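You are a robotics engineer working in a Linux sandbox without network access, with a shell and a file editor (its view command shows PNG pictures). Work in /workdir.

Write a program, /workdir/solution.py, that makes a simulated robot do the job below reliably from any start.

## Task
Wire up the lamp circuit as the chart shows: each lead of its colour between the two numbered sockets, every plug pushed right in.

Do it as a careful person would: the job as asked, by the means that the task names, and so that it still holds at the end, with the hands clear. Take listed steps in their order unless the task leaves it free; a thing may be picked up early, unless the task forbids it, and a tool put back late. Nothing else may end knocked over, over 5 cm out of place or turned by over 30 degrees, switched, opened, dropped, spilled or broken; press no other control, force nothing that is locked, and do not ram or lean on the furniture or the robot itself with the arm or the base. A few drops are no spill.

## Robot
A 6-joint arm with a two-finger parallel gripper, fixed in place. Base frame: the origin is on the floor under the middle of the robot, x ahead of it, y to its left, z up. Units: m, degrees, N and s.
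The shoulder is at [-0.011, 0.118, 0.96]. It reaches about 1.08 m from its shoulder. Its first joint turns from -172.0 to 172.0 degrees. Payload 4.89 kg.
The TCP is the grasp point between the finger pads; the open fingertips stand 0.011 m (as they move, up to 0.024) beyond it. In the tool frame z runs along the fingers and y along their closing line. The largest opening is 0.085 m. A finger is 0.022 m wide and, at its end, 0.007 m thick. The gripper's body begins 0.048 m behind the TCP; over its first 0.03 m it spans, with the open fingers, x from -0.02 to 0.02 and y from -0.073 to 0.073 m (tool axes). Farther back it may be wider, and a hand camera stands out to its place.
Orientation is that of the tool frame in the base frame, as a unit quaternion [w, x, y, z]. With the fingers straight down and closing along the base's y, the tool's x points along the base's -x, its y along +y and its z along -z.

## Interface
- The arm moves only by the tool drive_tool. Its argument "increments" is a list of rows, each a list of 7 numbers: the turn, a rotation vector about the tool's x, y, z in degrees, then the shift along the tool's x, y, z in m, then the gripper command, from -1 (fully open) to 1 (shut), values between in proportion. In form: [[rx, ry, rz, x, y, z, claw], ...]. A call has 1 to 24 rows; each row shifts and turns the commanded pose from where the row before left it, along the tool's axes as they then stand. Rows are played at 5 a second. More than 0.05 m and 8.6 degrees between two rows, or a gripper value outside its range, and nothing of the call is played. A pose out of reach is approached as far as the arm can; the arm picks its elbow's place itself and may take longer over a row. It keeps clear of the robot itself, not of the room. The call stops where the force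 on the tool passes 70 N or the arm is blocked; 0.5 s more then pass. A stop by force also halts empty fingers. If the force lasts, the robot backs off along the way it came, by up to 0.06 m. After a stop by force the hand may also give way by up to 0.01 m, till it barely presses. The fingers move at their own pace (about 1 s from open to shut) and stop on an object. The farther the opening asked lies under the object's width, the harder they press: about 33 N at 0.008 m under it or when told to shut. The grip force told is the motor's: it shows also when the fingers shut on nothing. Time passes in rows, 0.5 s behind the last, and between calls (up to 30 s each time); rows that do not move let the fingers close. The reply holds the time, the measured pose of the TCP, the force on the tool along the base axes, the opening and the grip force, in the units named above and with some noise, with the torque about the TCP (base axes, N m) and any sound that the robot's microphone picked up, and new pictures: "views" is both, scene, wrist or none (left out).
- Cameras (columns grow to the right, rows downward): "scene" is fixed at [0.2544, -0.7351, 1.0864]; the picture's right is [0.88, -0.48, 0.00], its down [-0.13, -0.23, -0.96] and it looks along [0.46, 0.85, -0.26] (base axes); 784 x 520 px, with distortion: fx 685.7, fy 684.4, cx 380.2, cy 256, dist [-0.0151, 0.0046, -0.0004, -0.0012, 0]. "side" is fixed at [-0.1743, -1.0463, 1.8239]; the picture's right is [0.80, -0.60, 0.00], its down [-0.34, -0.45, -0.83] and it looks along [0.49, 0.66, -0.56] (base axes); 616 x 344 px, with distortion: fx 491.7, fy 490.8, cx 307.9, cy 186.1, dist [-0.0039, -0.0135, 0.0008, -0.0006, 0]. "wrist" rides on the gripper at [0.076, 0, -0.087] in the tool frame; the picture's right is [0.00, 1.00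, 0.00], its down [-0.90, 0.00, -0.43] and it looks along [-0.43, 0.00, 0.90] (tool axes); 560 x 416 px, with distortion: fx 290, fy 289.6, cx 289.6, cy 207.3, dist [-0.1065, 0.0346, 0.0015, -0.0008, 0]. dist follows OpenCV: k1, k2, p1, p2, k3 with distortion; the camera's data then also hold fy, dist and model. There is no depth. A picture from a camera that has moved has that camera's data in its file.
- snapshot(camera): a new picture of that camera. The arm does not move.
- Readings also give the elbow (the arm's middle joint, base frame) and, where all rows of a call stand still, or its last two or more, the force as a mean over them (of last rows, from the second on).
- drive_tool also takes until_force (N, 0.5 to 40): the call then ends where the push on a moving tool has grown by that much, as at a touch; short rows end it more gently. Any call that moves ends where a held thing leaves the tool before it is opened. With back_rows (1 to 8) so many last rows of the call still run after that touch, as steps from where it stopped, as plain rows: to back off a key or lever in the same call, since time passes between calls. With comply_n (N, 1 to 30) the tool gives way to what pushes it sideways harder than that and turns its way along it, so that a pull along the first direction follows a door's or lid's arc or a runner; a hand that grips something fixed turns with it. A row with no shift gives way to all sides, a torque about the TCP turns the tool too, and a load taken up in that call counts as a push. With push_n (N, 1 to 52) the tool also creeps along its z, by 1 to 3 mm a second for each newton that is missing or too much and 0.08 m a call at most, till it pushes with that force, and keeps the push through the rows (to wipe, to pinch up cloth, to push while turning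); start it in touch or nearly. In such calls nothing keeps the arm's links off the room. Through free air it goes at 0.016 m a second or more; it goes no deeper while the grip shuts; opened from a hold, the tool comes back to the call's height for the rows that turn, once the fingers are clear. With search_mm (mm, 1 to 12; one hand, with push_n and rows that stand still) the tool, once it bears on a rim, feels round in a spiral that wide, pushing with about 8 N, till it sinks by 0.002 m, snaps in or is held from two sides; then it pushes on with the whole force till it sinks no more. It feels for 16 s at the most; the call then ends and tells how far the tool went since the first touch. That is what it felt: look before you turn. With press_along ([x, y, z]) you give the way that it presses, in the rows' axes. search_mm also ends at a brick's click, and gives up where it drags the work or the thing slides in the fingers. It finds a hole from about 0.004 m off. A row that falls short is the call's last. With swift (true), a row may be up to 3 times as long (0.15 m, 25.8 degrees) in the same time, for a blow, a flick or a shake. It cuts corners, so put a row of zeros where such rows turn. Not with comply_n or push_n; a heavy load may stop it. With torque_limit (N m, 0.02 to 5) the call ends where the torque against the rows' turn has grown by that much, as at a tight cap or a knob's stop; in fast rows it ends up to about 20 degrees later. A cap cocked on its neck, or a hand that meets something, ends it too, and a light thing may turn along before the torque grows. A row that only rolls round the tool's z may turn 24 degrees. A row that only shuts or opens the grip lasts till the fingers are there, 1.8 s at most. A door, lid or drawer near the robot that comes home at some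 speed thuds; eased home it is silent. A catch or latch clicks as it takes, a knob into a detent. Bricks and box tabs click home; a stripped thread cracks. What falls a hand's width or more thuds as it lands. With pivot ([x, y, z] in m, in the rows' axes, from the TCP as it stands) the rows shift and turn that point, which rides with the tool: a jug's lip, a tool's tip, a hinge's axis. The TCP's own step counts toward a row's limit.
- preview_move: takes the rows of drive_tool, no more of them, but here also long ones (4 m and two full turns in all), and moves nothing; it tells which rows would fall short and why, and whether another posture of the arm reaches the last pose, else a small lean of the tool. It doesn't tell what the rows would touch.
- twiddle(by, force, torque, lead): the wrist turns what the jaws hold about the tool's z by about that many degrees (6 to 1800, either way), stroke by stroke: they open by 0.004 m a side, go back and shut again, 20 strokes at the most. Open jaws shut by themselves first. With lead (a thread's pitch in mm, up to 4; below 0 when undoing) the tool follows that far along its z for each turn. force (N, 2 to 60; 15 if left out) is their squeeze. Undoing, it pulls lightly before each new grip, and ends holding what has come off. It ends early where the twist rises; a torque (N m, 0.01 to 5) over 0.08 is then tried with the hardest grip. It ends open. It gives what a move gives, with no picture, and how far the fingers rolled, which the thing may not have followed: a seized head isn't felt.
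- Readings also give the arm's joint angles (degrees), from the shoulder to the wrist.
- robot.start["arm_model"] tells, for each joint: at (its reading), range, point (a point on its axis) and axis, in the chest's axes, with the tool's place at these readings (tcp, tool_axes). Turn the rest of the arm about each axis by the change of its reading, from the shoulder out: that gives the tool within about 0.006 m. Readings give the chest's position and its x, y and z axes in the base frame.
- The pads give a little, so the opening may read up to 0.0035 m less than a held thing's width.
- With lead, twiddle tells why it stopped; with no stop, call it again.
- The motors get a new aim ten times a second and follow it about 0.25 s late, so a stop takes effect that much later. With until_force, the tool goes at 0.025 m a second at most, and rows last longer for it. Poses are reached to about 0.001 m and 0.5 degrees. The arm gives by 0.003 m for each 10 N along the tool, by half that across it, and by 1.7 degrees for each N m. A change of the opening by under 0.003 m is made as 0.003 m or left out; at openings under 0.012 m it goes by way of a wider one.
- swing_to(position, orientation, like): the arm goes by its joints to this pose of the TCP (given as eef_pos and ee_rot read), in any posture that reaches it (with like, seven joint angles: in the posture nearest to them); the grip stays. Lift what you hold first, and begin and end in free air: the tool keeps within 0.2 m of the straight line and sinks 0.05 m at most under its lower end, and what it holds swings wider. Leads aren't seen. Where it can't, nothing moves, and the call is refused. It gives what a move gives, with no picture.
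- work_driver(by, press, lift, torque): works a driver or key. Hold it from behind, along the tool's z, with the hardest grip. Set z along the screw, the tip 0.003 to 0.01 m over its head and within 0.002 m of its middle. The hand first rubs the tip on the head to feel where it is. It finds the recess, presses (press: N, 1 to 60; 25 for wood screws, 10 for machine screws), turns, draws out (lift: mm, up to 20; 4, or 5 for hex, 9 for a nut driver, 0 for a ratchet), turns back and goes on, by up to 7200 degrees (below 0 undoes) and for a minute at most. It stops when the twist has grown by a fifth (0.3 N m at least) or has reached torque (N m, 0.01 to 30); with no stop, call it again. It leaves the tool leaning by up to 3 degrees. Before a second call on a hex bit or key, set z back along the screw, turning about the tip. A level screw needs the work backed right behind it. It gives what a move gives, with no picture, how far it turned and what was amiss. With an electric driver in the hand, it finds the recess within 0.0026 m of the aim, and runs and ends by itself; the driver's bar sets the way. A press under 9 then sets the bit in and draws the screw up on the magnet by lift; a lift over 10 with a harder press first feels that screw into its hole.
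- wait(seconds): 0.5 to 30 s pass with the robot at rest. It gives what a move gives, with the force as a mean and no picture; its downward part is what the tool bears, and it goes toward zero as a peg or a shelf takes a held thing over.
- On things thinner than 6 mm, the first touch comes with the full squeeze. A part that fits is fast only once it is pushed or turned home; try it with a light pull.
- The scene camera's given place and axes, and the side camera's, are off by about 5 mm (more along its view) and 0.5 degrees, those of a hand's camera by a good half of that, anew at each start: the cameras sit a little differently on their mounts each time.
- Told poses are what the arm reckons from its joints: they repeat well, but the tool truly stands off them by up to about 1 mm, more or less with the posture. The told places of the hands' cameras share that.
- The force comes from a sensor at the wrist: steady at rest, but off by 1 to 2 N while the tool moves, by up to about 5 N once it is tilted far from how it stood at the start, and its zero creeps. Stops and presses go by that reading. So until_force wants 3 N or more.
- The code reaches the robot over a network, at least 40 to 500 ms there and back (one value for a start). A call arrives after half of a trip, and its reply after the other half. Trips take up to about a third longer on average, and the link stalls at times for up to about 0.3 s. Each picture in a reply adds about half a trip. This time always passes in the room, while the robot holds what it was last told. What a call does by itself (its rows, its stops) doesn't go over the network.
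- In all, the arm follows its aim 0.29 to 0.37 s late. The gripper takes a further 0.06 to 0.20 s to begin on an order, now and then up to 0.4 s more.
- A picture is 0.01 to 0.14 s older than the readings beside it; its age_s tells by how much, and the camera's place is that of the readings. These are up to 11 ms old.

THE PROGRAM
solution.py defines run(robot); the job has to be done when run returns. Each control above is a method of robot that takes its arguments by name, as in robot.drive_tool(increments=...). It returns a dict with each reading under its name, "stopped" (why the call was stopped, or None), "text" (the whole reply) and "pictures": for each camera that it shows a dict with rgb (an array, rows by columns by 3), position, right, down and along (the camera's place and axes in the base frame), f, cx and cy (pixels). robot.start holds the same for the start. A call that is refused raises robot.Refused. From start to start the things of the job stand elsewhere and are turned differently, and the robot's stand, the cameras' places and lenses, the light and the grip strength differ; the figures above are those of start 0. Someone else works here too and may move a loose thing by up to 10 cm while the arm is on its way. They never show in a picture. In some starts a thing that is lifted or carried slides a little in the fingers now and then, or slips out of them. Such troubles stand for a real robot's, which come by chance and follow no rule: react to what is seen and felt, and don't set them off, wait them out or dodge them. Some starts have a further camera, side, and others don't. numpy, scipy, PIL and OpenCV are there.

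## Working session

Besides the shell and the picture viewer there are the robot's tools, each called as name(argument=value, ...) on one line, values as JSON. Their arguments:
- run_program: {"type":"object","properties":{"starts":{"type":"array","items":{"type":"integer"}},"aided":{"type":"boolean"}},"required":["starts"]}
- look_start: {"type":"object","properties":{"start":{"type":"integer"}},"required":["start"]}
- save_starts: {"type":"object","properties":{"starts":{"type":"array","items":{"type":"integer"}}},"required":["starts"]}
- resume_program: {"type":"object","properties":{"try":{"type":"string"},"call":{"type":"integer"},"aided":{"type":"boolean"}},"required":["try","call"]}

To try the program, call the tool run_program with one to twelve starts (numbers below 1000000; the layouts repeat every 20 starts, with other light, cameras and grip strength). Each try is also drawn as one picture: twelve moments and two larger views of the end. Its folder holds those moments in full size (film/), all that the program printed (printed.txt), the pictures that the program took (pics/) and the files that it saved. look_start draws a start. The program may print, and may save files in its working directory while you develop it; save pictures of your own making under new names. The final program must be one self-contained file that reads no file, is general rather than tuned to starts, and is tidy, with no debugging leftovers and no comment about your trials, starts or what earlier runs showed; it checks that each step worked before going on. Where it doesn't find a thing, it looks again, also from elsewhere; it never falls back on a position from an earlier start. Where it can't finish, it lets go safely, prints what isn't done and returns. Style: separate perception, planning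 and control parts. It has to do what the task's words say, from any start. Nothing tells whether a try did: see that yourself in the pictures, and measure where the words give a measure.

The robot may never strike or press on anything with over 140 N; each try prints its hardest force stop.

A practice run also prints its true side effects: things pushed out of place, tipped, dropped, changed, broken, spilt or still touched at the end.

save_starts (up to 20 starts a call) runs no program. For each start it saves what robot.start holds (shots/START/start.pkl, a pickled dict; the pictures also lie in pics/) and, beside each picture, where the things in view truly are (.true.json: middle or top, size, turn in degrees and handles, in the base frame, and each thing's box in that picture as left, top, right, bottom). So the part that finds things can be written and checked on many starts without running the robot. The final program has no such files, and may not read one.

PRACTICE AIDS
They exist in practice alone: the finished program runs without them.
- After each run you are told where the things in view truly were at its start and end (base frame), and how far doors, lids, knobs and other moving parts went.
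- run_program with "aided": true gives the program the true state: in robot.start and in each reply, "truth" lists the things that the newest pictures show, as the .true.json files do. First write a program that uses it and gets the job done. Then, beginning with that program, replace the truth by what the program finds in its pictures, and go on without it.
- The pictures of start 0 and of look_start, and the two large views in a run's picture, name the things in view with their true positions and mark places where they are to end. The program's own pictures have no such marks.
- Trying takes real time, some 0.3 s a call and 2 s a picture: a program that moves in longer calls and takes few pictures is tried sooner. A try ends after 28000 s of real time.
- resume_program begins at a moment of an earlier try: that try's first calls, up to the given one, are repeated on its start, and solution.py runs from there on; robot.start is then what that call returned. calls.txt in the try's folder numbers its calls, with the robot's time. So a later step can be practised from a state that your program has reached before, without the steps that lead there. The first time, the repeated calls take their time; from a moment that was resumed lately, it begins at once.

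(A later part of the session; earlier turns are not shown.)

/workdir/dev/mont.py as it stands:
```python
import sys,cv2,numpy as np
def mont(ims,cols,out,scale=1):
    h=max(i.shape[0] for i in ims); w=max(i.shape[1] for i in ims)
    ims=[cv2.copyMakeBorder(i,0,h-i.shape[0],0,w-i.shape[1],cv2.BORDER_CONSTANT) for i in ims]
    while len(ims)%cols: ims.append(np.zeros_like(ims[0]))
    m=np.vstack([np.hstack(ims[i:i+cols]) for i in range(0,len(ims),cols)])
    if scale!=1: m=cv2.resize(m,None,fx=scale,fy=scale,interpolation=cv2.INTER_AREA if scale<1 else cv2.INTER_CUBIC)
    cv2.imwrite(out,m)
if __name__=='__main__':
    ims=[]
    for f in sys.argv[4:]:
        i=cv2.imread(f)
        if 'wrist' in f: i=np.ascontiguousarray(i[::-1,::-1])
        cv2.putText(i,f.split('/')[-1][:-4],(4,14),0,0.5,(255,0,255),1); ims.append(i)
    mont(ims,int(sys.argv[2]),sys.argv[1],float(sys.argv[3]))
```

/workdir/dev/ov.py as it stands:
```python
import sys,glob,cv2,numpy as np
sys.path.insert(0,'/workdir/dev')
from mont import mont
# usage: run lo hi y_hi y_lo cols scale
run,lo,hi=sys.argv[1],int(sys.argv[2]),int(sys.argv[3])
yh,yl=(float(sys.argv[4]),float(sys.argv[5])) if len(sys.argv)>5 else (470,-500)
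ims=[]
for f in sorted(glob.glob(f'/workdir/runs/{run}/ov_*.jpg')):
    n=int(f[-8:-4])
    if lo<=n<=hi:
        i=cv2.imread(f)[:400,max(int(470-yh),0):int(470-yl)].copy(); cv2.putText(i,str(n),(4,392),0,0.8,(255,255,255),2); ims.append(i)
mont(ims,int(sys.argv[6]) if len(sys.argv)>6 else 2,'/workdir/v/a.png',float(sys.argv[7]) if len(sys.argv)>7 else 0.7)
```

View /workdir/v/a.png

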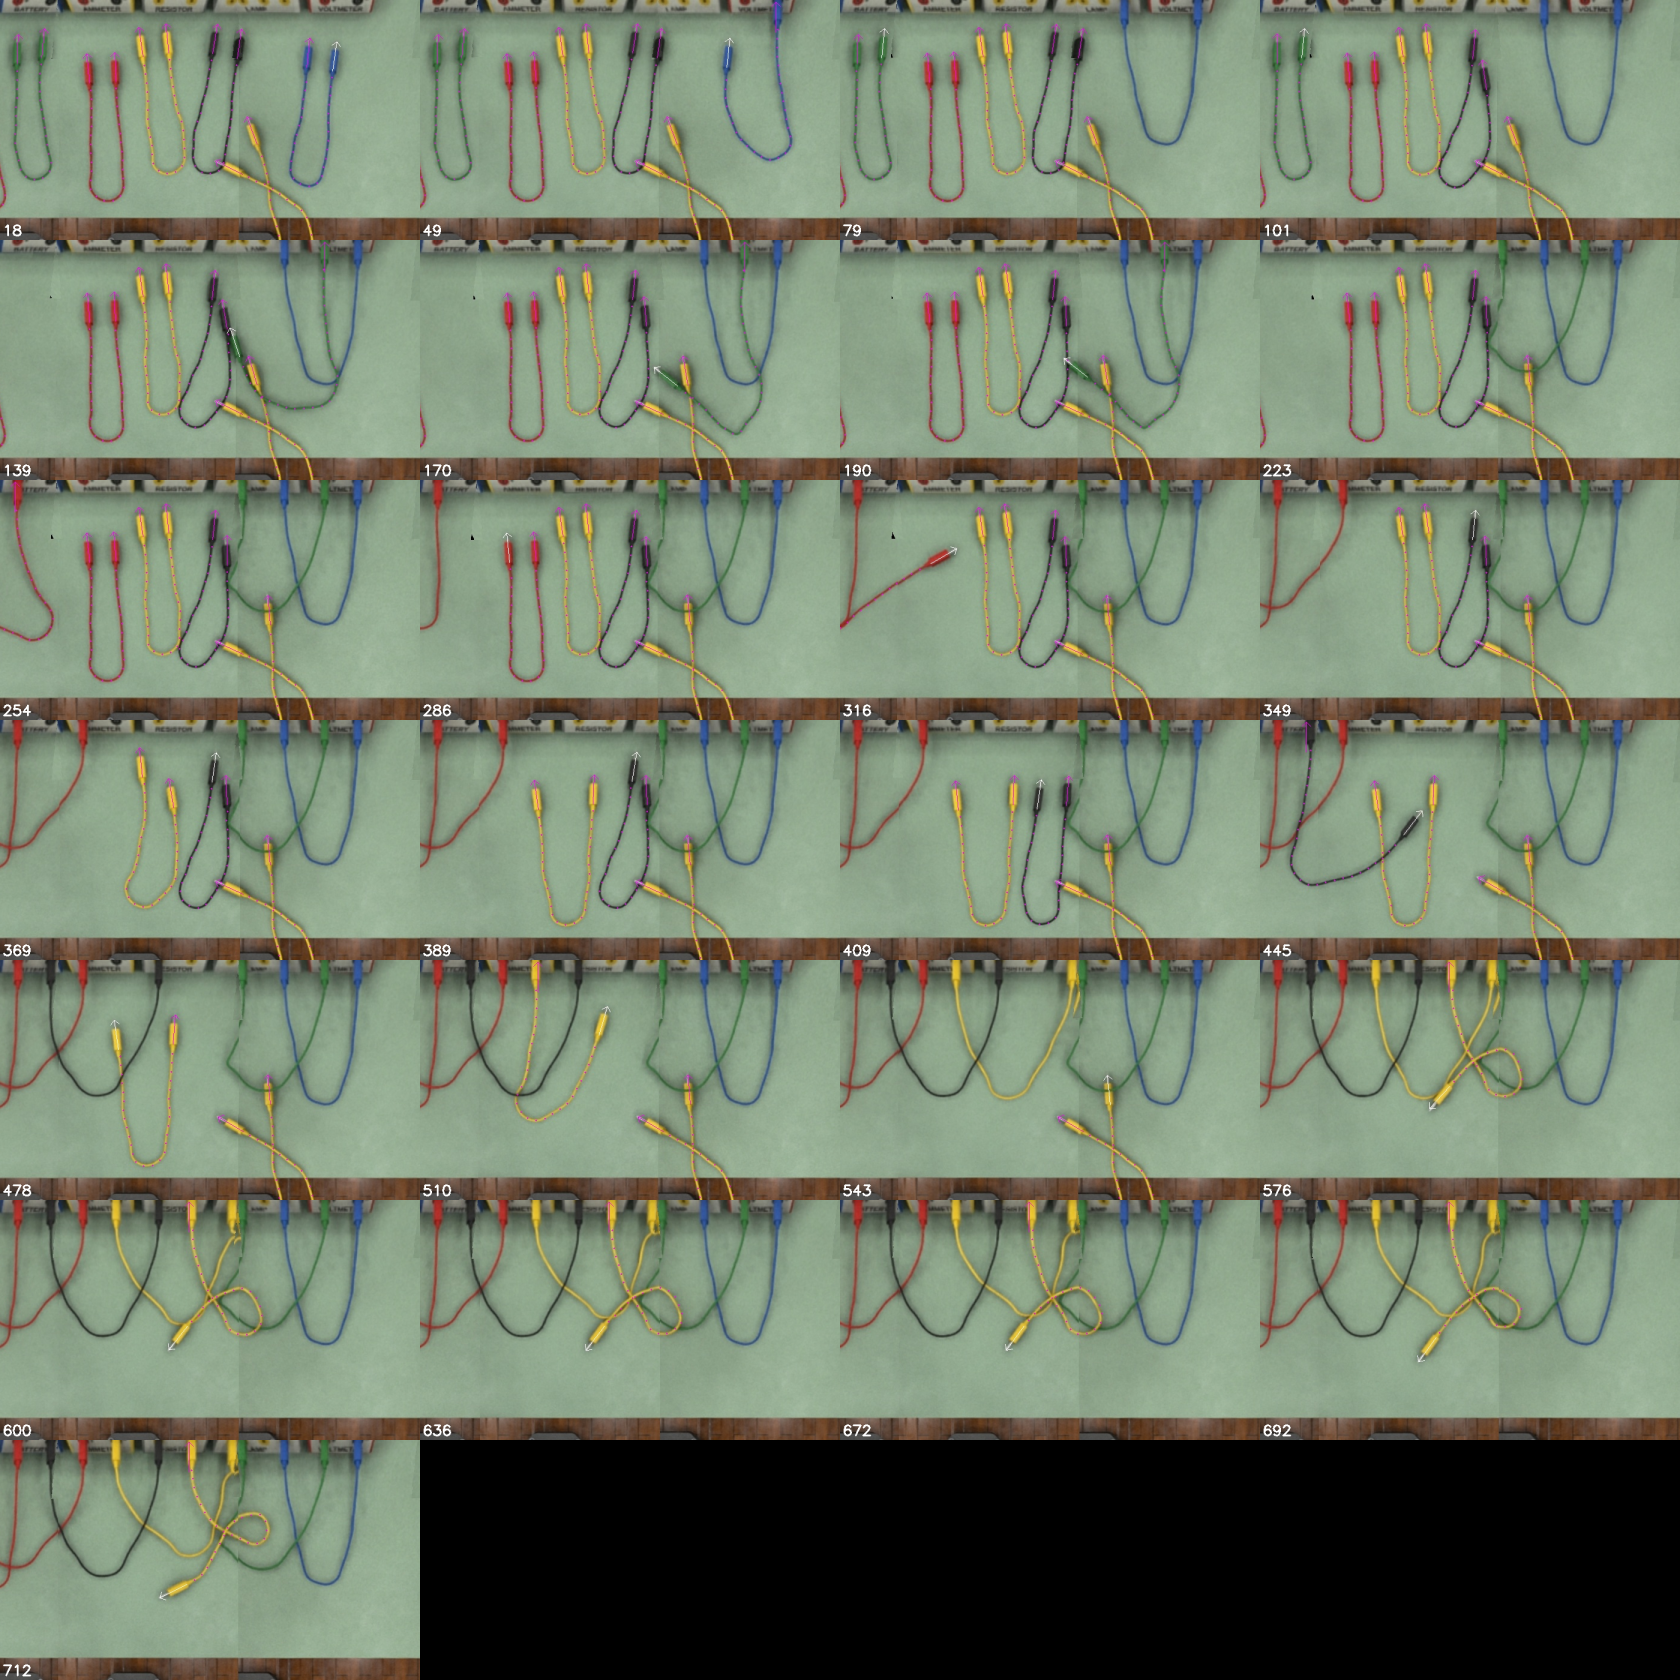

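```bash
cd /workdir; ls runs/017_start76/nr_* | tail -9; python3 dev/mont.py v/b.png 6 0.85 $(ls runs/017_start76/nr_05[89]* runs/017_start76/nr_06[0-5]* runs/017_start77/nr_04[5-9]*); python3 dev/ov.py 017_start72 250 760 300 -250 5 0.6; sed -n '/^class Surroundings/,$p' src/35_fit.py src/30_leads.py | head -120
```

```text
runs/017_start76/nr_0482.jpg
runs/017_start76/nr_0514.jpg
runs/017_start76/nr_0547.jpg
runs/017_start76/nr_0584.jpg
runs/017_start76/nr_0608.jpg
runs/017_start76/nr_0644.jpg
runs/017_start76/nr_0676.jpg
runs/017_start76/nr_0696.jpg
runs/017_start76/nr_0716.jpg
class Surroundings:
    """What lies round a plug, from two near sheets: masks of things that are not the plug or its cable.

    any: all of them. tall: those higher than a flat cable. thick: plug bodies. fixed: seated plugs.
    """

    def __init__(self, sheets, plug, seated):
        self.sheets, self.grid, self.plug = sheets, sheets[0].grid, plug
        mosaic = Mosaic(sheets)
        self.seen = sheets[0].seen & sheets[1].seen
        evidence = np.mean([cable_evidence(Mosaic([sheet]), plug.colour) for sheet in sheets], axis=0)
        start = np.mean([sheet.flatten(plug.point(SLEEVE_END)) for sheet in sheets], axis=0)
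        self.cable = trace_cable(self.grid, evidence, start, plug.yaw)[0][1]
        self.cable_shows = self.grid.read(evidence, self.cable) > 0.25
        solid, foreign, tall = zip(*[self._analyse(sheet) for sheet in sheets])
        raised = [foreign[k] & ~grow(solid[1 - k], 1) & self.seen for k in (0, 1)]
        self.any = foreign[0] | foreign[1] | ~mosaic.seen
        self.thick = at_least(foreign[0], 9) | at_least(foreign[1], 9)
        self.tall = tall[0] | tall[1] | (grow(at_least(raised[0] | raised[1], 2), 3) & self.any)
        fixed = np.zeros(self.grid.shape, np.uint8)
        for other in seated:
            self.grid.draw(fixed, other.point([BODY_HALF, -BODY_HALF + 0.004]), 2 * BODY_RADIUS)
            self.grid.draw(fixed, other.point([0, SLEEVE_END - 0.012]), 0.006)
        self.fixed = fixed > 0

    def _analyse(self, sheet):
        """Masks of one sheet: all solid things, those that are foreign, and those that look tall."""
        plug, grid = self.plug, self.grid
        coloured = sheet.cover[..., :4].sum(-1) > 0.5
        black, metal = black_and_metal(sheet, coloured)
        solid = coloured | black | metal
        alike = black if plug.colour == "black" else sheet.cover[..., COLOURS.index(plug.colour)] > 0.3
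        body, rest = np.zeros((2, *grid.shape), np.uint8)
        corners = [(x, y, z) for x in (-BODY_HALF, BODY_HALF) for y in (-0.006, 0.006) for z in (-0.004, 0.005)]
        spots = grid.pixels(sheet.flatten(plug.middle + np.array(corners) @ plug.axes.T))
        cv2.fillConvexPoly(body, cv2.convexHull(np.int32(np.round(spots))), 1)
        grid.draw(body, sheet.flatten(plug.point([0, SLEEVE_END])), 0.007)
        grid.draw(rest, sheet.flatten(plug.point([0, PIN_TIP])), 0.008)
        grid.draw(rest, self.cable, 0.008)
        own = grow(body, 2) | (rest > 0)
        unlike = at_least((coloured | black) & ~alike, 2)
        foreign = at_least(solid & ~own, 2) | unlike
        hidden = own & alike & bridged(foreign & ~metal, 31) & ~foreign
        across = ((unlike | hidden) & at_least(body, 3) & ~grow(body == 0, 2)) | (foreign & alike & grow(body, 3))
        tall = foreign & (at_least(solid & ~own, 7) | grow(metal & ~own, 1) | grow(across, 12))
        return solid, foreign | hidden, tall | across

    def area(self, mask, point, yaw, alongs, sides):
        """Square millimetres of a mask in the two strips left and right of a line through point."""
        along, side = np.meshgrid(np.arange(alongs[0], alongs[1], 0.001), np.arange(sides[0], sides[1], 0.001))
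        spots = [point[:2] + along[..., None] * heading(yaw)[:2] + sign * side[..., None] * heading(yaw + 90)[:2]
                 for sign in (1, -1)]
        return float(self.grid.read(np.float32(mask), np.array(spots)).sum())


def measure_held(view, row, plug):
    """The held plug's exact pose. If it is not about where it was gripped, it is sought more widely."""
    best, agreement = fit_plug([view], row, plug, (0.001, 0.001, 0.0008, 1.0, 3), held=True, reaches=(4, 2.5, 2))
    if agreement > 0.75:
        return best, agreement
    pivot = plug.point(-0.005)
    for along, pitch in itertools.product((0, -0.004, 0.004), (0, -8, 8, -17, 17)):
        way = heading(plug.yaw, plug.pitch + pitch)
        guess = replace(plug, middle=pivot + (0.005 + along) * way, pitch=plug.pitch + pitch)
        trial, share = fit_plug([view], row, guess, (0.003, 0.001, 0.001, 1.0, 6), held=True, reaches=(6, 3, 2))
        if share > agreement + 0.1:
            best, agreement = trial, share
    return best, agreement


def ring_beside_pin(view, row, hole):
    """How far left of its expected place a socket shows between the fingers, or None."""
    cell = 0.0002
    steps = np.arange(-35, 36) * cell
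    spots = hole + steps[None, :, None] * np.array([0, 1, 0]) + steps[:, None, None] * UP
    patch = sample(view.rgb.mean(-1), view.project(row.to_base(spots)))
    radius = np.hypot(*np.mgrid[-20:21, -20:21]) * cell
    template = np.float32(np.exp(-0.5 * ((radius - 0.003) / 0.0008) ** 2) - np.clip((0.0024 - radius) / 0.001, 0, 1))
    match = cv2.matchTemplate(patch, template, cv2.TM_CCOEFF_NORMED, mask=np.float32(radius < 0.0036))
    line, column = np.unravel_index(np.argmax(np.nan_to_num(match, posinf=0)), match.shape)
    return (column - 15) * cell if match[line, column] > 0.7 and 0 < column < 30 else None


def measure_gap(view, row, plug):
    """How far a plug stands out of its socket, by the rear edge of its body; None if no plug shows there."""
    def colours(points):
        return sample(view.rgb, view.project(row.to_base(points))) / view.tint

    points, outward, _ = outline(row.from_base(view.position) - plug.middle, held=False)
    gaps = np.arange(-0.002, 0.018, 0.0002)
    rear = plug.middle + points[outward[:, 0] < -0.9] - gaps[:, None, None] * AHEAD
    edge = (colours(rear + 0.001 * AHEAD) - colours(rear - 0.001 * AHEAD)) @ contrast_of(plug.colour)
    gap = float(gaps[np.argmax(edge.mean(1) * np.where(gaps < LARGEST_GAP, 1, 0.4))])
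    body = colours(plug.point(np.arange(-0.012, 0.004, 0.001) - gap) + BODY_RADIUS / 2 * UP)
    share = coverage(body, np.ones_like(body), shade=0.3)[:, COLOURS.index(plug.colour)].mean()
    log('gap', plug.socket + 1, round(gap * 1000, 1), round(share, 2), 1)
    return gap if share > 0.3 else None

# ======================================================================== perception: leads

# What the open hand hides of the picture: corners of one half, in focal lengths from the middle.
HAND_OUTLINE = np.array([(0.0, 0.55), (-0.36, 0.55), (-0.30, 0.30), (-0.31, 0.10), (-0.47, 0.10), (-0.62, 0.34),
                         (-0.90, 0.36), (-1.1, 0.52), (-1.1, 1.0), (0.0, 1.0)])


def clear_of_hand(view):
    """Mask of the pixels that the open hand does not hide."""
    mask = np.ones(view.rgb.shape[:2], np.uint8)
    for side in (1, -1):
        cv2.fillPoly(mask, [np.int32(HAND_OUTLINE * (side, 1) * view.focal + view.centre)], 0)
    return mask


def coverage(image, ground, shade=0.16):
    """Share of each pixel that each lead colour covers; both inputs in bench colours.

    A pixel is explained as a lead's colour mixed with the ground, in somewhat more or less light.
    """
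    noise = 0.035
    change = image - ground
```

View /workdir/v/b.png

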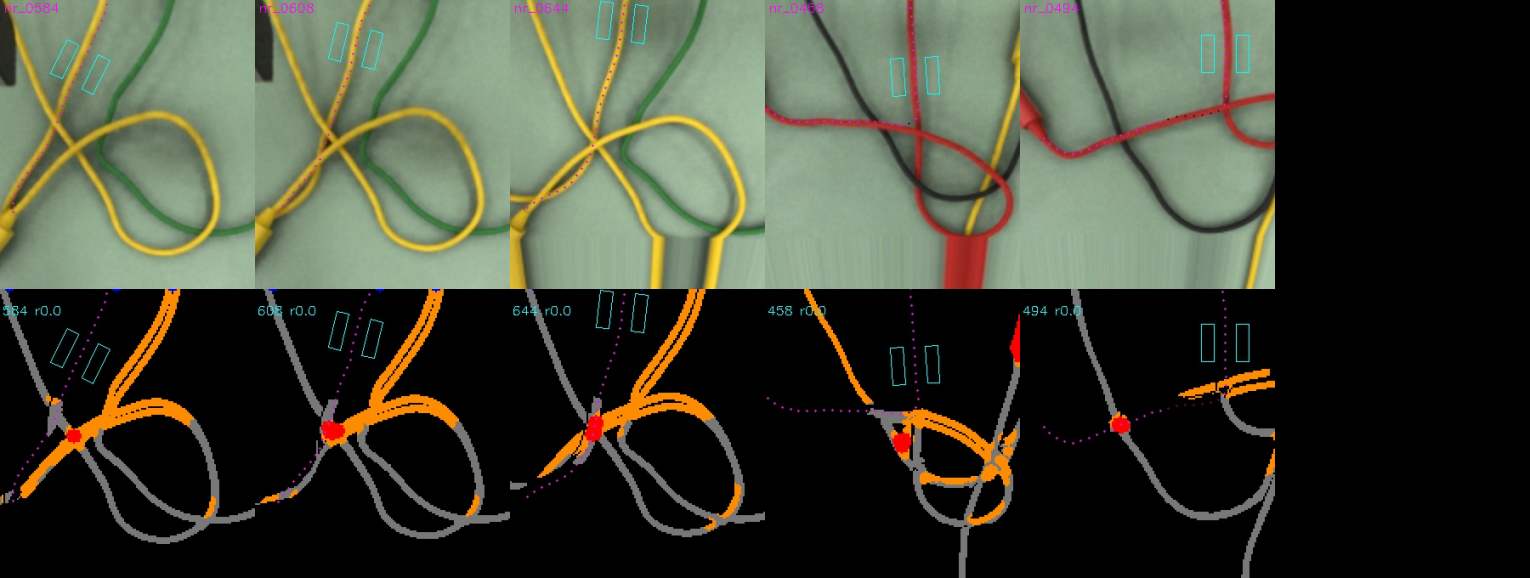

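View /workdir/v/a.png

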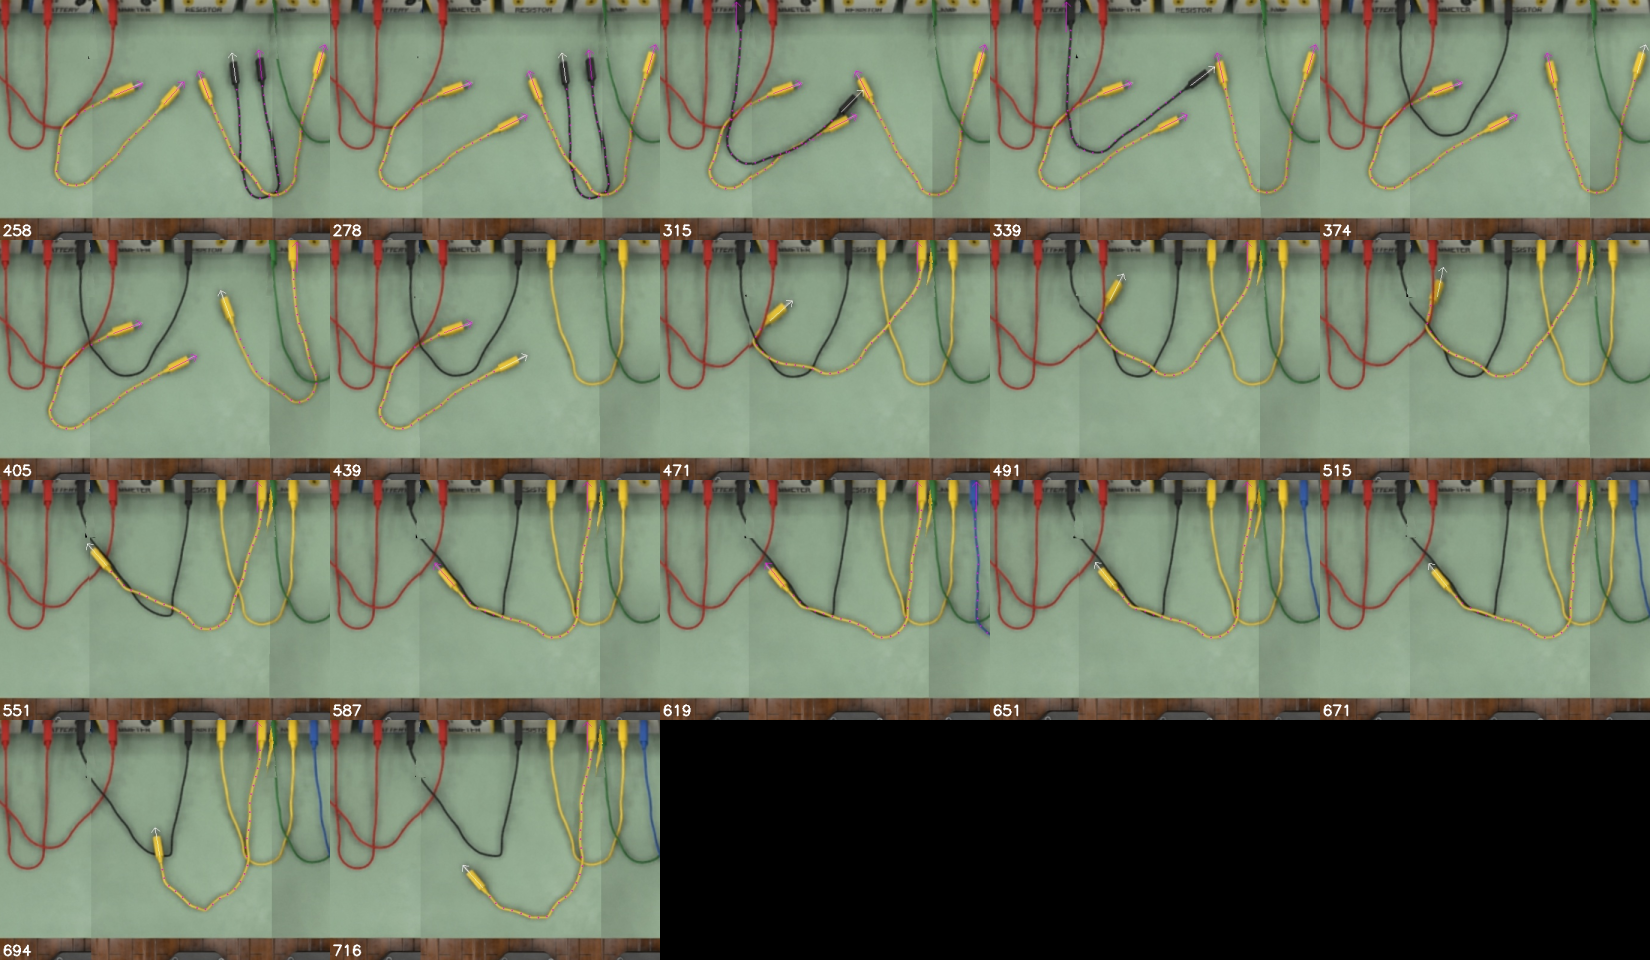

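```bash
cd /workdir; sed -n '/^def coverage/,$p' src/30_leads.py
```

```text
def coverage(image, ground, shade=0.16):
    """Share of each pixel that each lead colour covers; both inputs in bench colours.

    A pixel is explained as a lead's colour mixed with the ground, in somewhat more or less light.
    """
    noise = 0.035
    change = image - ground
    gg = (ground * ground).sum(-1) + (noise / shade) ** 2
    gc, cc = (ground * change).sum(-1), (change * change).sum(-1)
    costs, shares = [], []
    for colour in LEAD_RGB:
        way = colour - ground
        ww, wg, wc = (way * way).sum(-1) + 1e-4, (way * ground).sum(-1), (way * change).sum(-1)
        amount = np.clip((wc * gg - wg * gc) / (ww * gg - wg * wg), 0, 1.6)
        light = (gc - amount * wg) / gg
        costs.append(cc + amount * (amount * ww - 2 * wc) - light * light * gg)
        shares.append(np.clip(amount / np.maximum(1 + light, 0.3), 0, 1))
    costs = np.stack(costs, -1)
    least = costs.min(-1, keepdims=True)
    weights = np.exp((least - costs) / (2 * noise ** 2))
    fits = np.clip(2 - np.sqrt(np.maximum(least, 0)) / 0.14, 0, 1)
    return (np.stack(shares, -1) * weights / weights.sum(-1, keepdims=True) * fits).astype(np.float32)


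@dataclass
class Grid:
    """Square cells over a level patch, in the row's frame."""
    corner: np.ndarray
    shape: tuple
    cell: float = 0.001
    height: float = BODY_RADIUS

    @classmethod
    def around(cls, point, reach, cell=0.001, height=BODY_RADIUS):
        count = 2 * int(reach / cell)
        return cls(np.asarray(point)[:2] - reach, (count, count), cell, height)

    @property
    def points(self):
        return np.stack(np.mgrid[:self.shape[0], :self.shape[1]], -1) * self.cell + self.corner

    def pixels(self, points):
        return ((np.asarray(points)[..., :2] - self.corner) / self.cell)[..., ::-1]

    def read(self, image, points):
        return sample(image, self.pixels(points))

    def draw(self, image, points, width, value=1):
        line = np.int32(np.round(self.pixels(points) * 8))
        cv2.polylines(image, [line], False, value, max(1, int(round(width / self.cell))), shift=3)


WHOLE_BENCH = Grid(np.array([-0.44, -0.62]), (460, 1240))


class Sheet:
    """One picture laid flat on a grid, with the coverage of each lead colour."""

    def __init__(self, view, row, grid):
        self.view, self.grid, self.eye = view, grid, row.from_base(view.position)
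        cells = np.dstack([grid.points, np.full(grid.shape, grid.height)])
        pixels = view.project(row.to_base(cells)).astype(np.float32)
        clear = cv2.remap(clear_of_hand(view), pixels, None, cv2.INTER_NEAREST)
        self.seen = (clear > 0) & view.shows(pixels, 1)
        flat = cv2.remap(view.rgb, pixels, None, cv2.INTER_LINEAR, borderMode=cv2.BORDER_REPLICATE)
        self.image = (flat / view.tint).astype(np.float32)
        self.ground = self._ground()
        self.cover = coverage(self.image, self.ground) * self.seen[..., None]

    def _ground(self):
        """The picture without the leads: bench where bench lies all round, else the local median."""
        small, seen = self.image[::2, ::2], self.seen[::2, ::2]
        if seen.any():
            small = small[tuple(ndimage.distance_transform_edt(~seen, return_distances=False, return_indices=True))]
        small = cv2.blur(small, (2, 2))
        median = cv2.medianBlur(np.uint8(np.clip(small * 128, 0, 255)), 25).astype(np.float32) / 128
        level = np.maximum(small.mean(-1), 0.01)
        bench = np.float32((np.abs(small / level[..., None] - 1).max(-1) < 0.07) & (level > 0.72) & seen)
        weight = cv2.GaussianBlur(bench, (0, 0), 6)[..., None]
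        near = cv2.GaussianBlur(small * bench[..., None], (0, 0), 6) / np.maximum(weight, 1e-3)
        inside = cv2.morphologyEx(bench, cv2.MORPH_CLOSE, np.ones((25, 25)))[..., None] > 0
        return cv2.resize(np.where(inside & (weight > 0.02), near, median), self.grid.shape[::-1])

    def flatten(self, points):
        """Where points above or below the grid's level show on it."""
        rays = np.asarray(points) - self.eye
        return self.eye[:2] + rays[..., :2] * ((self.grid.height - self.eye[2]) / rays[..., 2:])


class Mosaic:
    """Sheets joined: each spot is taken from the nearest camera that saw it."""

    def __init__(self, sheets, favourite=None):
        self.sheets, self.grid = sheets, sheets[0].grid
        cells = self.grid.points
        distances = [np.where(s.seen, np.linalg.norm(cells - s.eye[:2], axis=-1) * (0.4 if s is favourite else 1), 9)
                     for s in sheets]
        self.source = np.argmin(distances, axis=0)
        self.seen = np.any([s.seen for s in sheets], axis=0)
        self.cover, ground = sheets[0].cover.copy(), sheets[0].ground.copy()
        for k, sheet in enumerate(sheets[1:], 1):
            own = self.source == k
            self.cover[own], ground[own] = sheet.cover[own], sheet.ground[own]
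        self.top = self.seen & (ground[..., 1] > 0.66)

    def sheet_at(self, point):
        column, line = np.clip(self.grid.pixels(point), 0, np.array(self.grid.shape[::-1]) - 1).astype(int)
        return self.sheets[self.source[line, column]]


@dataclass(eq=False)
class Plug:
    """A plug in the row's frame: the middle of its body, the way its pin points, its socket if in one."""
    colour: str
    middle: np.ndarray
    yaw: float
    pitch: float = 0.0
    score: float = 0.0
    socket: int = None

    @classmethod
    def seated(cls, colour, row, socket):
        return cls(colour, np.array([-BODY_HALF, row.offsets[socket], SOCKET_HEIGHT]), 0.0, score=1.3, socket=socket)

    @property
    def axes(self):
        return attitude(self.yaw, self.pitch)

    def point(self, along):
        return self.middle + np.multiply.outer(along, heading(self.yaw, self.pitch))

    def moved(self, turn, shift):
        way = turn @ heading(self.yaw, self.pitch)
        return replace(self, middle=turn @ self.middle + shift, yaw=bearing(way), pitch=np.degrees(np.arcsin(way[2])))


def plug_scores(grid, cover, middles, yaws):
    """How well a coverage plane shows a plug, with its sleeve and cable, at each middle and yaw."""
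    cos, sin = np.cos(np.radians(yaws))[:, None], np.sin(np.radians(yaws))[:, None]

    def mean(alongs, sides):
        along, side = np.array(list(itertools.product(alongs, sides))).T / 1000
        offsets = np.stack([cos * along - sin * side, sin * along + cos * side], -1)
        return grid.read(cover, middles[:, None, None] + offsets[None]).mean(-1)

    body = mean(range(-15, 16, 5), (-4.5, 0, 4.5))
    sleeve = mean((-21, -24, -27), (-1.5, 1.5))
    cable = mean((-32, -36, -40), (0,))
    front = mean((21, 24, 27), (-3, 0, 3))
    neck = mean((-23, -27), (-6.5, 6.5))
    flanks = mean(range(-14, 15, 7), (-9.5, 9.5))
    return body + 0.3 * sleeve + 0.15 * cable - 0.35 * front - 0.3 * neck - 0.4 * flanks


def best_plug(grid, planes, colour, middle, yaw, reach):
    """The plug within reach cells of a guess that all the coverage planes show best."""
    middles = middle[:2] + np.mgrid[-reach:reach + 1, -reach:reach + 1].reshape(2, -1).T * grid.cell
    yaws = yaw + np.arange(-3, 4) * reach
    scores = np.min([plug_scores(grid, plane, middles, yaws) for plane in planes], axis=0)
    k, j = np.unravel_index(np.argmax(scores), scores.shape)
    return Plug(colour, np.r_[middles[k], BODY_RADIUS], float(wrap(yaws[j])), score=float(scores.max()))


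def find_plugs(mosaic, colour, seated=(), least=0.7):
    """Loose plugs of one colour, best first. One whose direction is in doubt is given both ways round."""
    grid = mosaic.grid
    whole = mosaic.cover[..., COLOURS.index(colour)] * mosaic.top
    for plug, (index, sheet) in itertools.product(seated, enumerate(mosaic.sheets)):
        if plug.colour == colour:
            wiped = np.ones(grid.shape, np.uint8)
            grid.draw(wiped, sheet.flatten(plug.point([BODY_HALF, -BODY_HALF - 0.004])), 0.017, 0)
            whole *= wiped | (mosaic.source != index)
    unclaimed = whole.copy()
    middles = grid.points[::2, ::2][cv2.blur(whole, (7, 7))[::2, ::2] > 0.6]
    middles = middles[middles[:, 0] < -0.006]
    if not len(middles):
        return []
    yaws = np.arange(-180, 180, 7.5)
    scores = plug_scores(grid, whole, middles, yaws)
    plugs = []
    while len(plugs) < 12 and scores.max() > least - 0.1:
        k, j = np.unravel_index(np.argmax(scores), scores.shape)
        plug = best_plug(grid, (whole, unclaimed), colour, middles[k], yaws[j], 2)
        twin = best_plug(grid, (whole, unclaimed), colour, plug.middle, plug.yaw + 180, 4)
        if plug.score > least:
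            plugs += [plug, twin] if twin.score > plug.score - 0.3 else [plug]
        grid.draw(unclaimed, plug.point([-0.013, 0.013]), 0.013, 0)
        close = np.linalg.norm(middles - plug.middle[:2], axis=1)
        scores[close < 0.008] = -1
        again = (close >= 0.008) & (close < 0.045)
        if again.any():
            scores[again] = np.minimum(scores[again], plug_scores(grid, unclaimed, middles[again], yaws))
    return plugs


CABLE_STEP = 0.005
STUB_LENGTH = 0.18


def cable_evidence(mosaic, colour):
    """Per cell: above zero where this colour's cable shows, about zero where it could be hidden."""
    k = COLOURS.index(colour)
    own = mosaic.cover[..., k]
    ridge = own - cv2.morphologyEx(own, cv2.MORPH_OPEN, np.ones((19, 19)))
    evidence = np.clip((ridge - 0.3) / 0.35, -0.8, 0.8) + 0.2 * ridge
    others = cv2.dilate(mosaic.cover.sum(-1) - own, np.ones((3, 3))) > 0.4
    return np.where(others | ~mosaic.top, np.clip(evidence, -0.1, np.where(mosaic.top, 1, 0.5)), evidence).astype(np.float32)


def trace_cable(grid, evidence, start, yaw, ends=None):
    """Follow a cable by a beam search. Gives the best path, and the best (score, path) to each end.

    start and ends are where sleeves end; each end is a point with the yaw of its plug.
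    """
    turns = np.radians([0, 4, -4, 9, -9, 16, -16, 25, -25, 36, -36])
    spots = start + np.outer([-0.002, 0, 0.002], heading(yaw + 90)[:2])
    ways, scores = np.full(3, np.radians(yaw + 180)), np.zeros(3)
    history, reached = [(spots, np.zeros(3, int))], {}

    def path(index):
        points = []
        for places, parents in history[::-1]:
            points.append(places[index])
            index = parents[index]
        return np.array(points[::-1])

    longest = None
    for count in range(1, int((1.15 * CABLE_LENGTH if ends else STUB_LENGTH) / CABLE_STEP) + 1):
        parents = np.repeat(np.arange(len(spots)), len(turns))
        turn = np.tile(turns, len(spots))
        ways = ways[parents] + turn
        step = CABLE_STEP * np.c_[np.cos(ways), np.sin(ways)]
        spots = spots[parents] + step
        scores = (scores[parents] + (grid.read(evidence, spots) + grid.read(evidence, spots - step / 2)) / 2
                  - 2.2 * turn ** 2)
        order = np.argsort(-scores)
        keys = np.round(spots[order] / 0.002) @ [1, 2000] + 1e7 * np.round(ways[order] / 0.15)
        keep = order[np.sort(np.unique(keys, return_index=True)[1])[:700]]
        spots, ways, scores = spots[keep], ways[keep], scores[keep]
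        history.append((spots, parents[keep]))
        length = count * CABLE_STEP
        if length <= STUB_LENGTH:
            longest = (scores[0] / count, path(0))
        for name, (point, end_yaw) in (ends or {}).items():
            miss, slant = np.linalg.norm(spots - point, axis=1), 1 - np.cos(ways - np.radians(end_yaw))
            rated = ((scores - 500 * miss - 8 * slant) / count - 3 * max(0, abs(length / CABLE_LENGTH - 1) - 0.06))
            rated[miss > 0.012] = -9
            k = int(np.argmax(rated))
            if rated[k] > reached.get(name, (-1,))[0]:
                reached[name] = (rated[k], path(k))
    return longest, reached


@dataclass(eq=False)
class Lead:
    """The plugs of one lead that were found, and its cable from the first of them on."""
    plugs: tuple
    cable: np.ndarray
    score: float

    def cable_from(self, plug):
        return self.cable if plug is self.plugs[0] else self.cable[::-1]


def distinct(plugs):
    return all(np.linalg.norm(a.middle - b.middle) > 0.008 for a, b in itertools.combinations(plugs, 2))


def find_leads(mosaic, colour, seated, anchors, count):
    """Up to count unfinished leads of a colour. anchors are the seated plugs of those that are half done."""
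    loose = find_plugs(mosaic, colour, seated)
    options, common = [], cable_evidence(mosaic, colour)
    for plug in anchors + loose:
        sheet, anchored = mosaic.sheet_at(plug.middle), plug.socket is not None
        evidence = cable_evidence(Mosaic(mosaic.sheets, sheet), colour) if anchored else common
        ends = {other: (other.point(SLEEVE_END)[:2], other.yaw) for other in loose if distinct([plug, other])}
        start = sheet.flatten(plug.point(SLEEVE_END))
        (quality, stub), reached = trace_cable(mosaic.grid, evidence, start, plug.yaw, ends)
        options += [Lead((plug, other), cable, 1.5 * score + 0.3 * (plug.score + other.score) + anchored)
                    for other, (score, cable) in reached.items() if score > 0.15]
        if anchored or (quality > 0.2 and plug.score > 0.9):
            options.append(Lead((plug,), stub, 0.25 * quality + 0.2 * plug.score + anchored))
            if count == 1 and anchors and not anchored:
                options.append(Lead((anchors[0], plug), stub[::-1], options[-1].score + 1.3))
    choices = [choice for size in range(count + 1) for choice in itertools.combinations(options, size)
               if distinct([plug for lead in choice for plug in lead.plugs])]
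    return list(max(choices, key=lambda choice: sum(lead.score for lead in choice)))


def crossings(mosaic, cable):
    """For each millimetre of a cable and each colour, whether a cable of that colour runs across it there."""
    points = every_millimetre(cable)
    normals = np.gradient(ndimage.uniform_filter1d(points, 7, axis=0, mode="nearest"), axis=0)[:, ::-1] * (1, -1)
    normals /= np.linalg.norm(normals, axis=1, keepdims=True) + 1e-9
    beside = [ndimage.maximum_filter1d(mosaic.grid.read(mosaic.cover, points + side * normals), 25, axis=0)
              for side in (0.006, -0.006)]
    return np.minimum(*beside) > 0.4
```

```bash
cd /workdir; cat dev/c2.py dev/u.py dev/ed.py dev/t_resume.py; grep -n "ARM_REACH" src/*.py
```

```text
from u import *
from main import *
import main
main.log=lambda *a: None
class H: pass
def job_at(r,n):
    j=Job.__new__(Job); j.hand=H(); j.hand.row=r.row; j.seated=r.state(n)[0]['seated']; return j
if __name__=='__main__':
  for a in sys.argv[1:]:
    name,n=a.split(':'); r=Run(name); n=int(n)
    ns=[k for k in sorted(r.file) if k<=n][-3:]
    m=Mosaic([Sheet(r.view(k),r.row,WHOLE_BENCH) for k in ns]); j=job_at(r,n)
    t=time.time(); leads=j.find_leads(m); moves=plan_moves(leads,j.seated,r.row.offsets,Counter())
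    print(a,round(time.time()-t,1),' | '.join(f"{l.plugs[0].colour[:3]}:{l.score:.1f} "+' '.join(f'({p.middle[0]*1e3:.0f},{p.middle[1]*1e3:.0f},{p.yaw:.0f})' for p in l.plugs) for l in leads))
    print('   order',[mv.socket+1 for mv in moves],'way',[(w.plug.colour,w.plug.middle[:2]*1e3,free_spot(m,w,w.plug.middle,loops_before(moves,w,r.row.offsets),[o.plug for o in moves if o is not w])*1e3) for w in (in_the_way(moves,r.row.offsets) if moves else [])])
import sys,json,glob,pickle,time; sys.path[:0]=['/workdir','/workdir/dev']
import cv2,numpy as np
import main as M
from mont import mont
np.set_printoptions(precision=4,suppress=True,linewidth=200)
def pic(path):
    path=path[:-4] if path.endswith('.png') else path
    p=json.load(open(path+'.json')); p['rgb']=cv2.imread(path+'.png')[:,:,::-1].copy(); return p
def wrists(run): return [pic(f) for f in sorted(glob.glob(f'/workdir/runs/{run}/pics/*_wrist.png'))]
import re
def calib(run):
    for l in open(f'/workdir/runs/{run}/printed.txt'):
        if l.startswith('['):
            v=[float(x) for x in re.findall(r'-?\d+\.?\d*(?:e-?\d+)?',l)]
            return M.Row(np.array(v[:3]),v[3]),np.array(v[4:10])
PAL=np.array([[0,0,255],[0,220,255],[0,200,0],[255,80,0],[255,255,255]],float)
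def flipv(im): return np.ascontiguousarray(im[::-1,::-1])

def draw(b,plugs=(),paths=(),photo=False,zoom=1):
    g=b.grid
    def P(pt):
        x,y=g.pixels(pt); return (int(round((g.shape[1]-0.5-x)*zoom)),int(round((g.shape[0]-0.5-y)*zoom)))
    if photo:
        im=sum(p.image*(b.source==k)[...,None]*p.seen[...,None] for k,p in enumerate(b.sheets))[...,::-1]*np.array([135,160,138])
    else:
        im=b.cover@PAL+(~b.seen)[...,None]*np.array([60,0,60])+(b.seen&~b.top)[...,None]*np.array([40,40,0])
    im=flipv(np.uint8(np.clip(im,0,255)))
    if zoom!=1: im=cv2.resize(im,None,fx=zoom,fy=zoom,interpolation=cv2.INTER_CUBIC if zoom>1 else cv2.INTER_AREA)
    for p in plugs:
        cv2.arrowedLine(im,P(p.point(-0.017)),P(p.point(0.033)),(255,0,255),1,tipLength=0.2)
        cv2.putText(im,f'{p.score:.2f}',P(p.point(0.04)),0,0.35,(255,255,0),1)
    for path in paths:
        for q in path[::2]: cv2.circle(im,P(q),1,(255,0,255),-1)
    return im

import os
def unplain(v):
    if isinstance(v,tuple) and v and isinstance(v[0],str) and v[0]=='Row': return M.Row(*v[1:])
    if isinstance(v,tuple) and v and isinstance(v[0],str) and v[0]=='Plug': return M.Plug(*v[1:])
    if type(v) is dict: return {k:unplain(x) for k,x in v.items()}
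    if isinstance(v,list): return [unplain(x) for x in v]
    return v
class Run:
    def __init__(s,name):
        s.dir=d=f'/workdir/runs/{name}/'
        P=pickle.load(open(d+'pics.pkl','rb')); files=[f for f in sorted(glob.glob(d+'pics/*_wrist.png'),key=lambda f:int(os.path.basename(f).split('_')[0])) if not f.endswith('/000_wrist.png')]
        s.file={p[0]:f for p,f in zip(P,files)}; s.reply={p[0]:p[1] for p in P}; s.meta={p[0]:p[2]['wrist'] for p in P}
        s.states=sorted(int(f[-8:-4]) for f in glob.glob(d+'state_*.pkl'))
        st,h=s.state(s.states[0]); s.row=st['row']; s.mount=h['mount']
        s.log=open(d+('log.txt' if os.path.exists(d+'log.txt') else 'printed.txt')).read().split('\n')
    def state(s,n):
        k=max(x for x in s.states if x<=n); st,h=pickle.load(open(s.dir+f'state_{k:04d}.pkl','rb')); return unplain(st),h
    def view(s,n):
        p=dict(s.meta[n]); p['rgb']=cv2.imread(s.file[n])[:,:,::-1].copy(); return M.View(p,s.mount)
    def pose(s,n):
        r=s.reply[n]; w,x,y,z=r['ee_rot']; return s.row.from_base(r['eef_pos']), s.row.axes.T@M.Rotation.from_quat([x,y,z,w]).as_matrix()
def nums(l): return [float(x) for x in re.findall(r'-?\d+\.?\d*(?:e-?\d+)?',l)]
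def sub(f,a,b,n=1):
    s=open('/workdir/src/'+f).read(); assert s.count(a)>=1,(f,a); assert n==0 or s.count(a)==n,(f,a,s.count(a)); open('/workdir/src/'+f,'w').write(s.replace(a,b))
def between(f,a,b,new):
    s=open('/workdir/src/'+f).read(); i=s.index(a); j=s.index(b,i) if b else len(s); open('/workdir/src/'+f,'w').write(s[:i]+new+s[j:])


def _resume(robot, name, call):
    state, h = _pickle.load(open(f'/workdir/runs/{name}/state_{call:04d}.pkl', 'rb'))
    _N[0] = call
    job = Job(_Rec(robot))
    job.hand.row = Row(*state['row'][1:])
    job.hand.mount, job.hand.opening, job.hand.aim = h['mount'], h['opening'], h['aim']
    job.seated = state['seated']
    return job
src/10_base.py:49:ARM_REACH = 1.08
src/20_sockets.py:38:        score[np.linalg.norm(points.mean(1)[:, :2], axis=1) > ARM_REACH] = 0
```

```bash
cd /workdir; python3 dev/brief.py 017_start79 | cut -c1-120 | tail -14; python3 dev/ov.py 017_start79 300 640 420 -230 4 0.6; cp v/a.png v/b.png; python3 dev/brief.py 017_start64 | cut -c1-120 | tail -22;  python3 dev/ov.py 017_start64 160 720 300 -400 4 0.55
```

```text
244 gre(-78,213,13)>13 r0.0 HAUL [-150. -200.] in18/19N
282 gre(-172,-191,30)>10 r0.0 b-14 in18/14N
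315 red(-71,297,-6)>3 r0.0 in18/20N
347 red(-66,341,4)>2 r0.0 in18/16N
378 red(-115,26,-88)>1 z6p3 HOOK -120 CLEAR s-133 r0.0 b-60 w2.7 to(-140,90)
405 red(-140,98,2)>1 r1.6 CLEAR s-78 r0.0 b0 w2.7 to(-120,180)
426 red(-109,95,-56)>1 r23.1 CLEAR s-35 r0.0 b0 w6.1 to(-115,140)
446 red(-115,139,-41)>1 r0.0 in18/20N
478 red(-137,96,-52)>5 r0.0 in18/22N
510 bla(-108,-27,2)>4 HOOK -114 CLEAR s-123 r0.0 b-60 w2.7 to(-125,70)
537 bla(-204,-134,-73)>7 r29.5 b-46 CLEAR s-58 r0.0 b-82 w2.0 to(-120,-35)
560 bla(-117,-27,13)>7 r0.0 in18/12N
590 bla(-121,87,56)>4 r0.0 w13.6 in19/15N

107 yel(-89,-198,13)>8 ASIDE yellow [-53. -44.] CLEAR s-20 r0.0 b0 to(-115,-30)
127 yel(-89,-198,13)>8 r0.0 in18/14N
158 yel(-69,-241,19)>11 r0.0 in18/16N
189 blu(-68,-205,-19)>12 z8p-7 r19.7 CLEAR s-183 r0.0 b-82 w2.9 to(-120,-230)
217 blu(-129,-224,2)>14 r0.0 in18/15N
248 blu(-188,-223,165)>12 rNone CLEAR s0 r0.0 b0 to(-190,-255)
268 blu(-189,-250,146)>12 rNone CLEAR s0 r0.0 b0 to(-190,-220)
288 blu(-176,-227,130)>12 rNone CLEAR s0 r0.0 b0 to(-200,-245)
308 gre(-72,226,-30)>13 ASIDE blue [-188. -243.] CLEAR s0 r0.0 b0 to(-155,-225)
328 gre(-72,226,-30)>13 r0.0 HAUL [-125. -140.] in18/17N
367 gre(-151,-146,43)>10 z4p6 ag0.68 r0.2 b36 SIGHT[-0.3, 0.0, 3.4, 0.1, -5.1, 1.0] in18/24N
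401 red(-138,275,11)>3 r0.0 in18/18N
434 red(-144,329,45)>2 r0.0 in18/18N
467 red(-88,114,15)>1 HOOK -134 CLEAR s-143 r0.0 b-60 w2.9 to(-120,190)
494 red(-180,54,-62)>5 z10p12 rNone CLEAR s-83 r0.0 b-86 w2.9 to(-120,105)
517 red(-123,99,-34)>5 r0.0 in18/23N
550 red(-172,254,60)>1 r0.2 b28 w13.6 in19/11N
583 yel(-103,36,12)>6 r0.2 b20 in18/19N
618 yel(-87,-48,-15)>9 r0.0 b-14 in18/20N
653 blu(-152,-219,107)>12 r23.4 b-58 CLEAR s-31 r0.0 b-58 w7.3 to(-135,-255)
675 blu(-141,-237,92)>12 r0.0 b-34 FRONT[-0.1, 1.0] in18/13N
```

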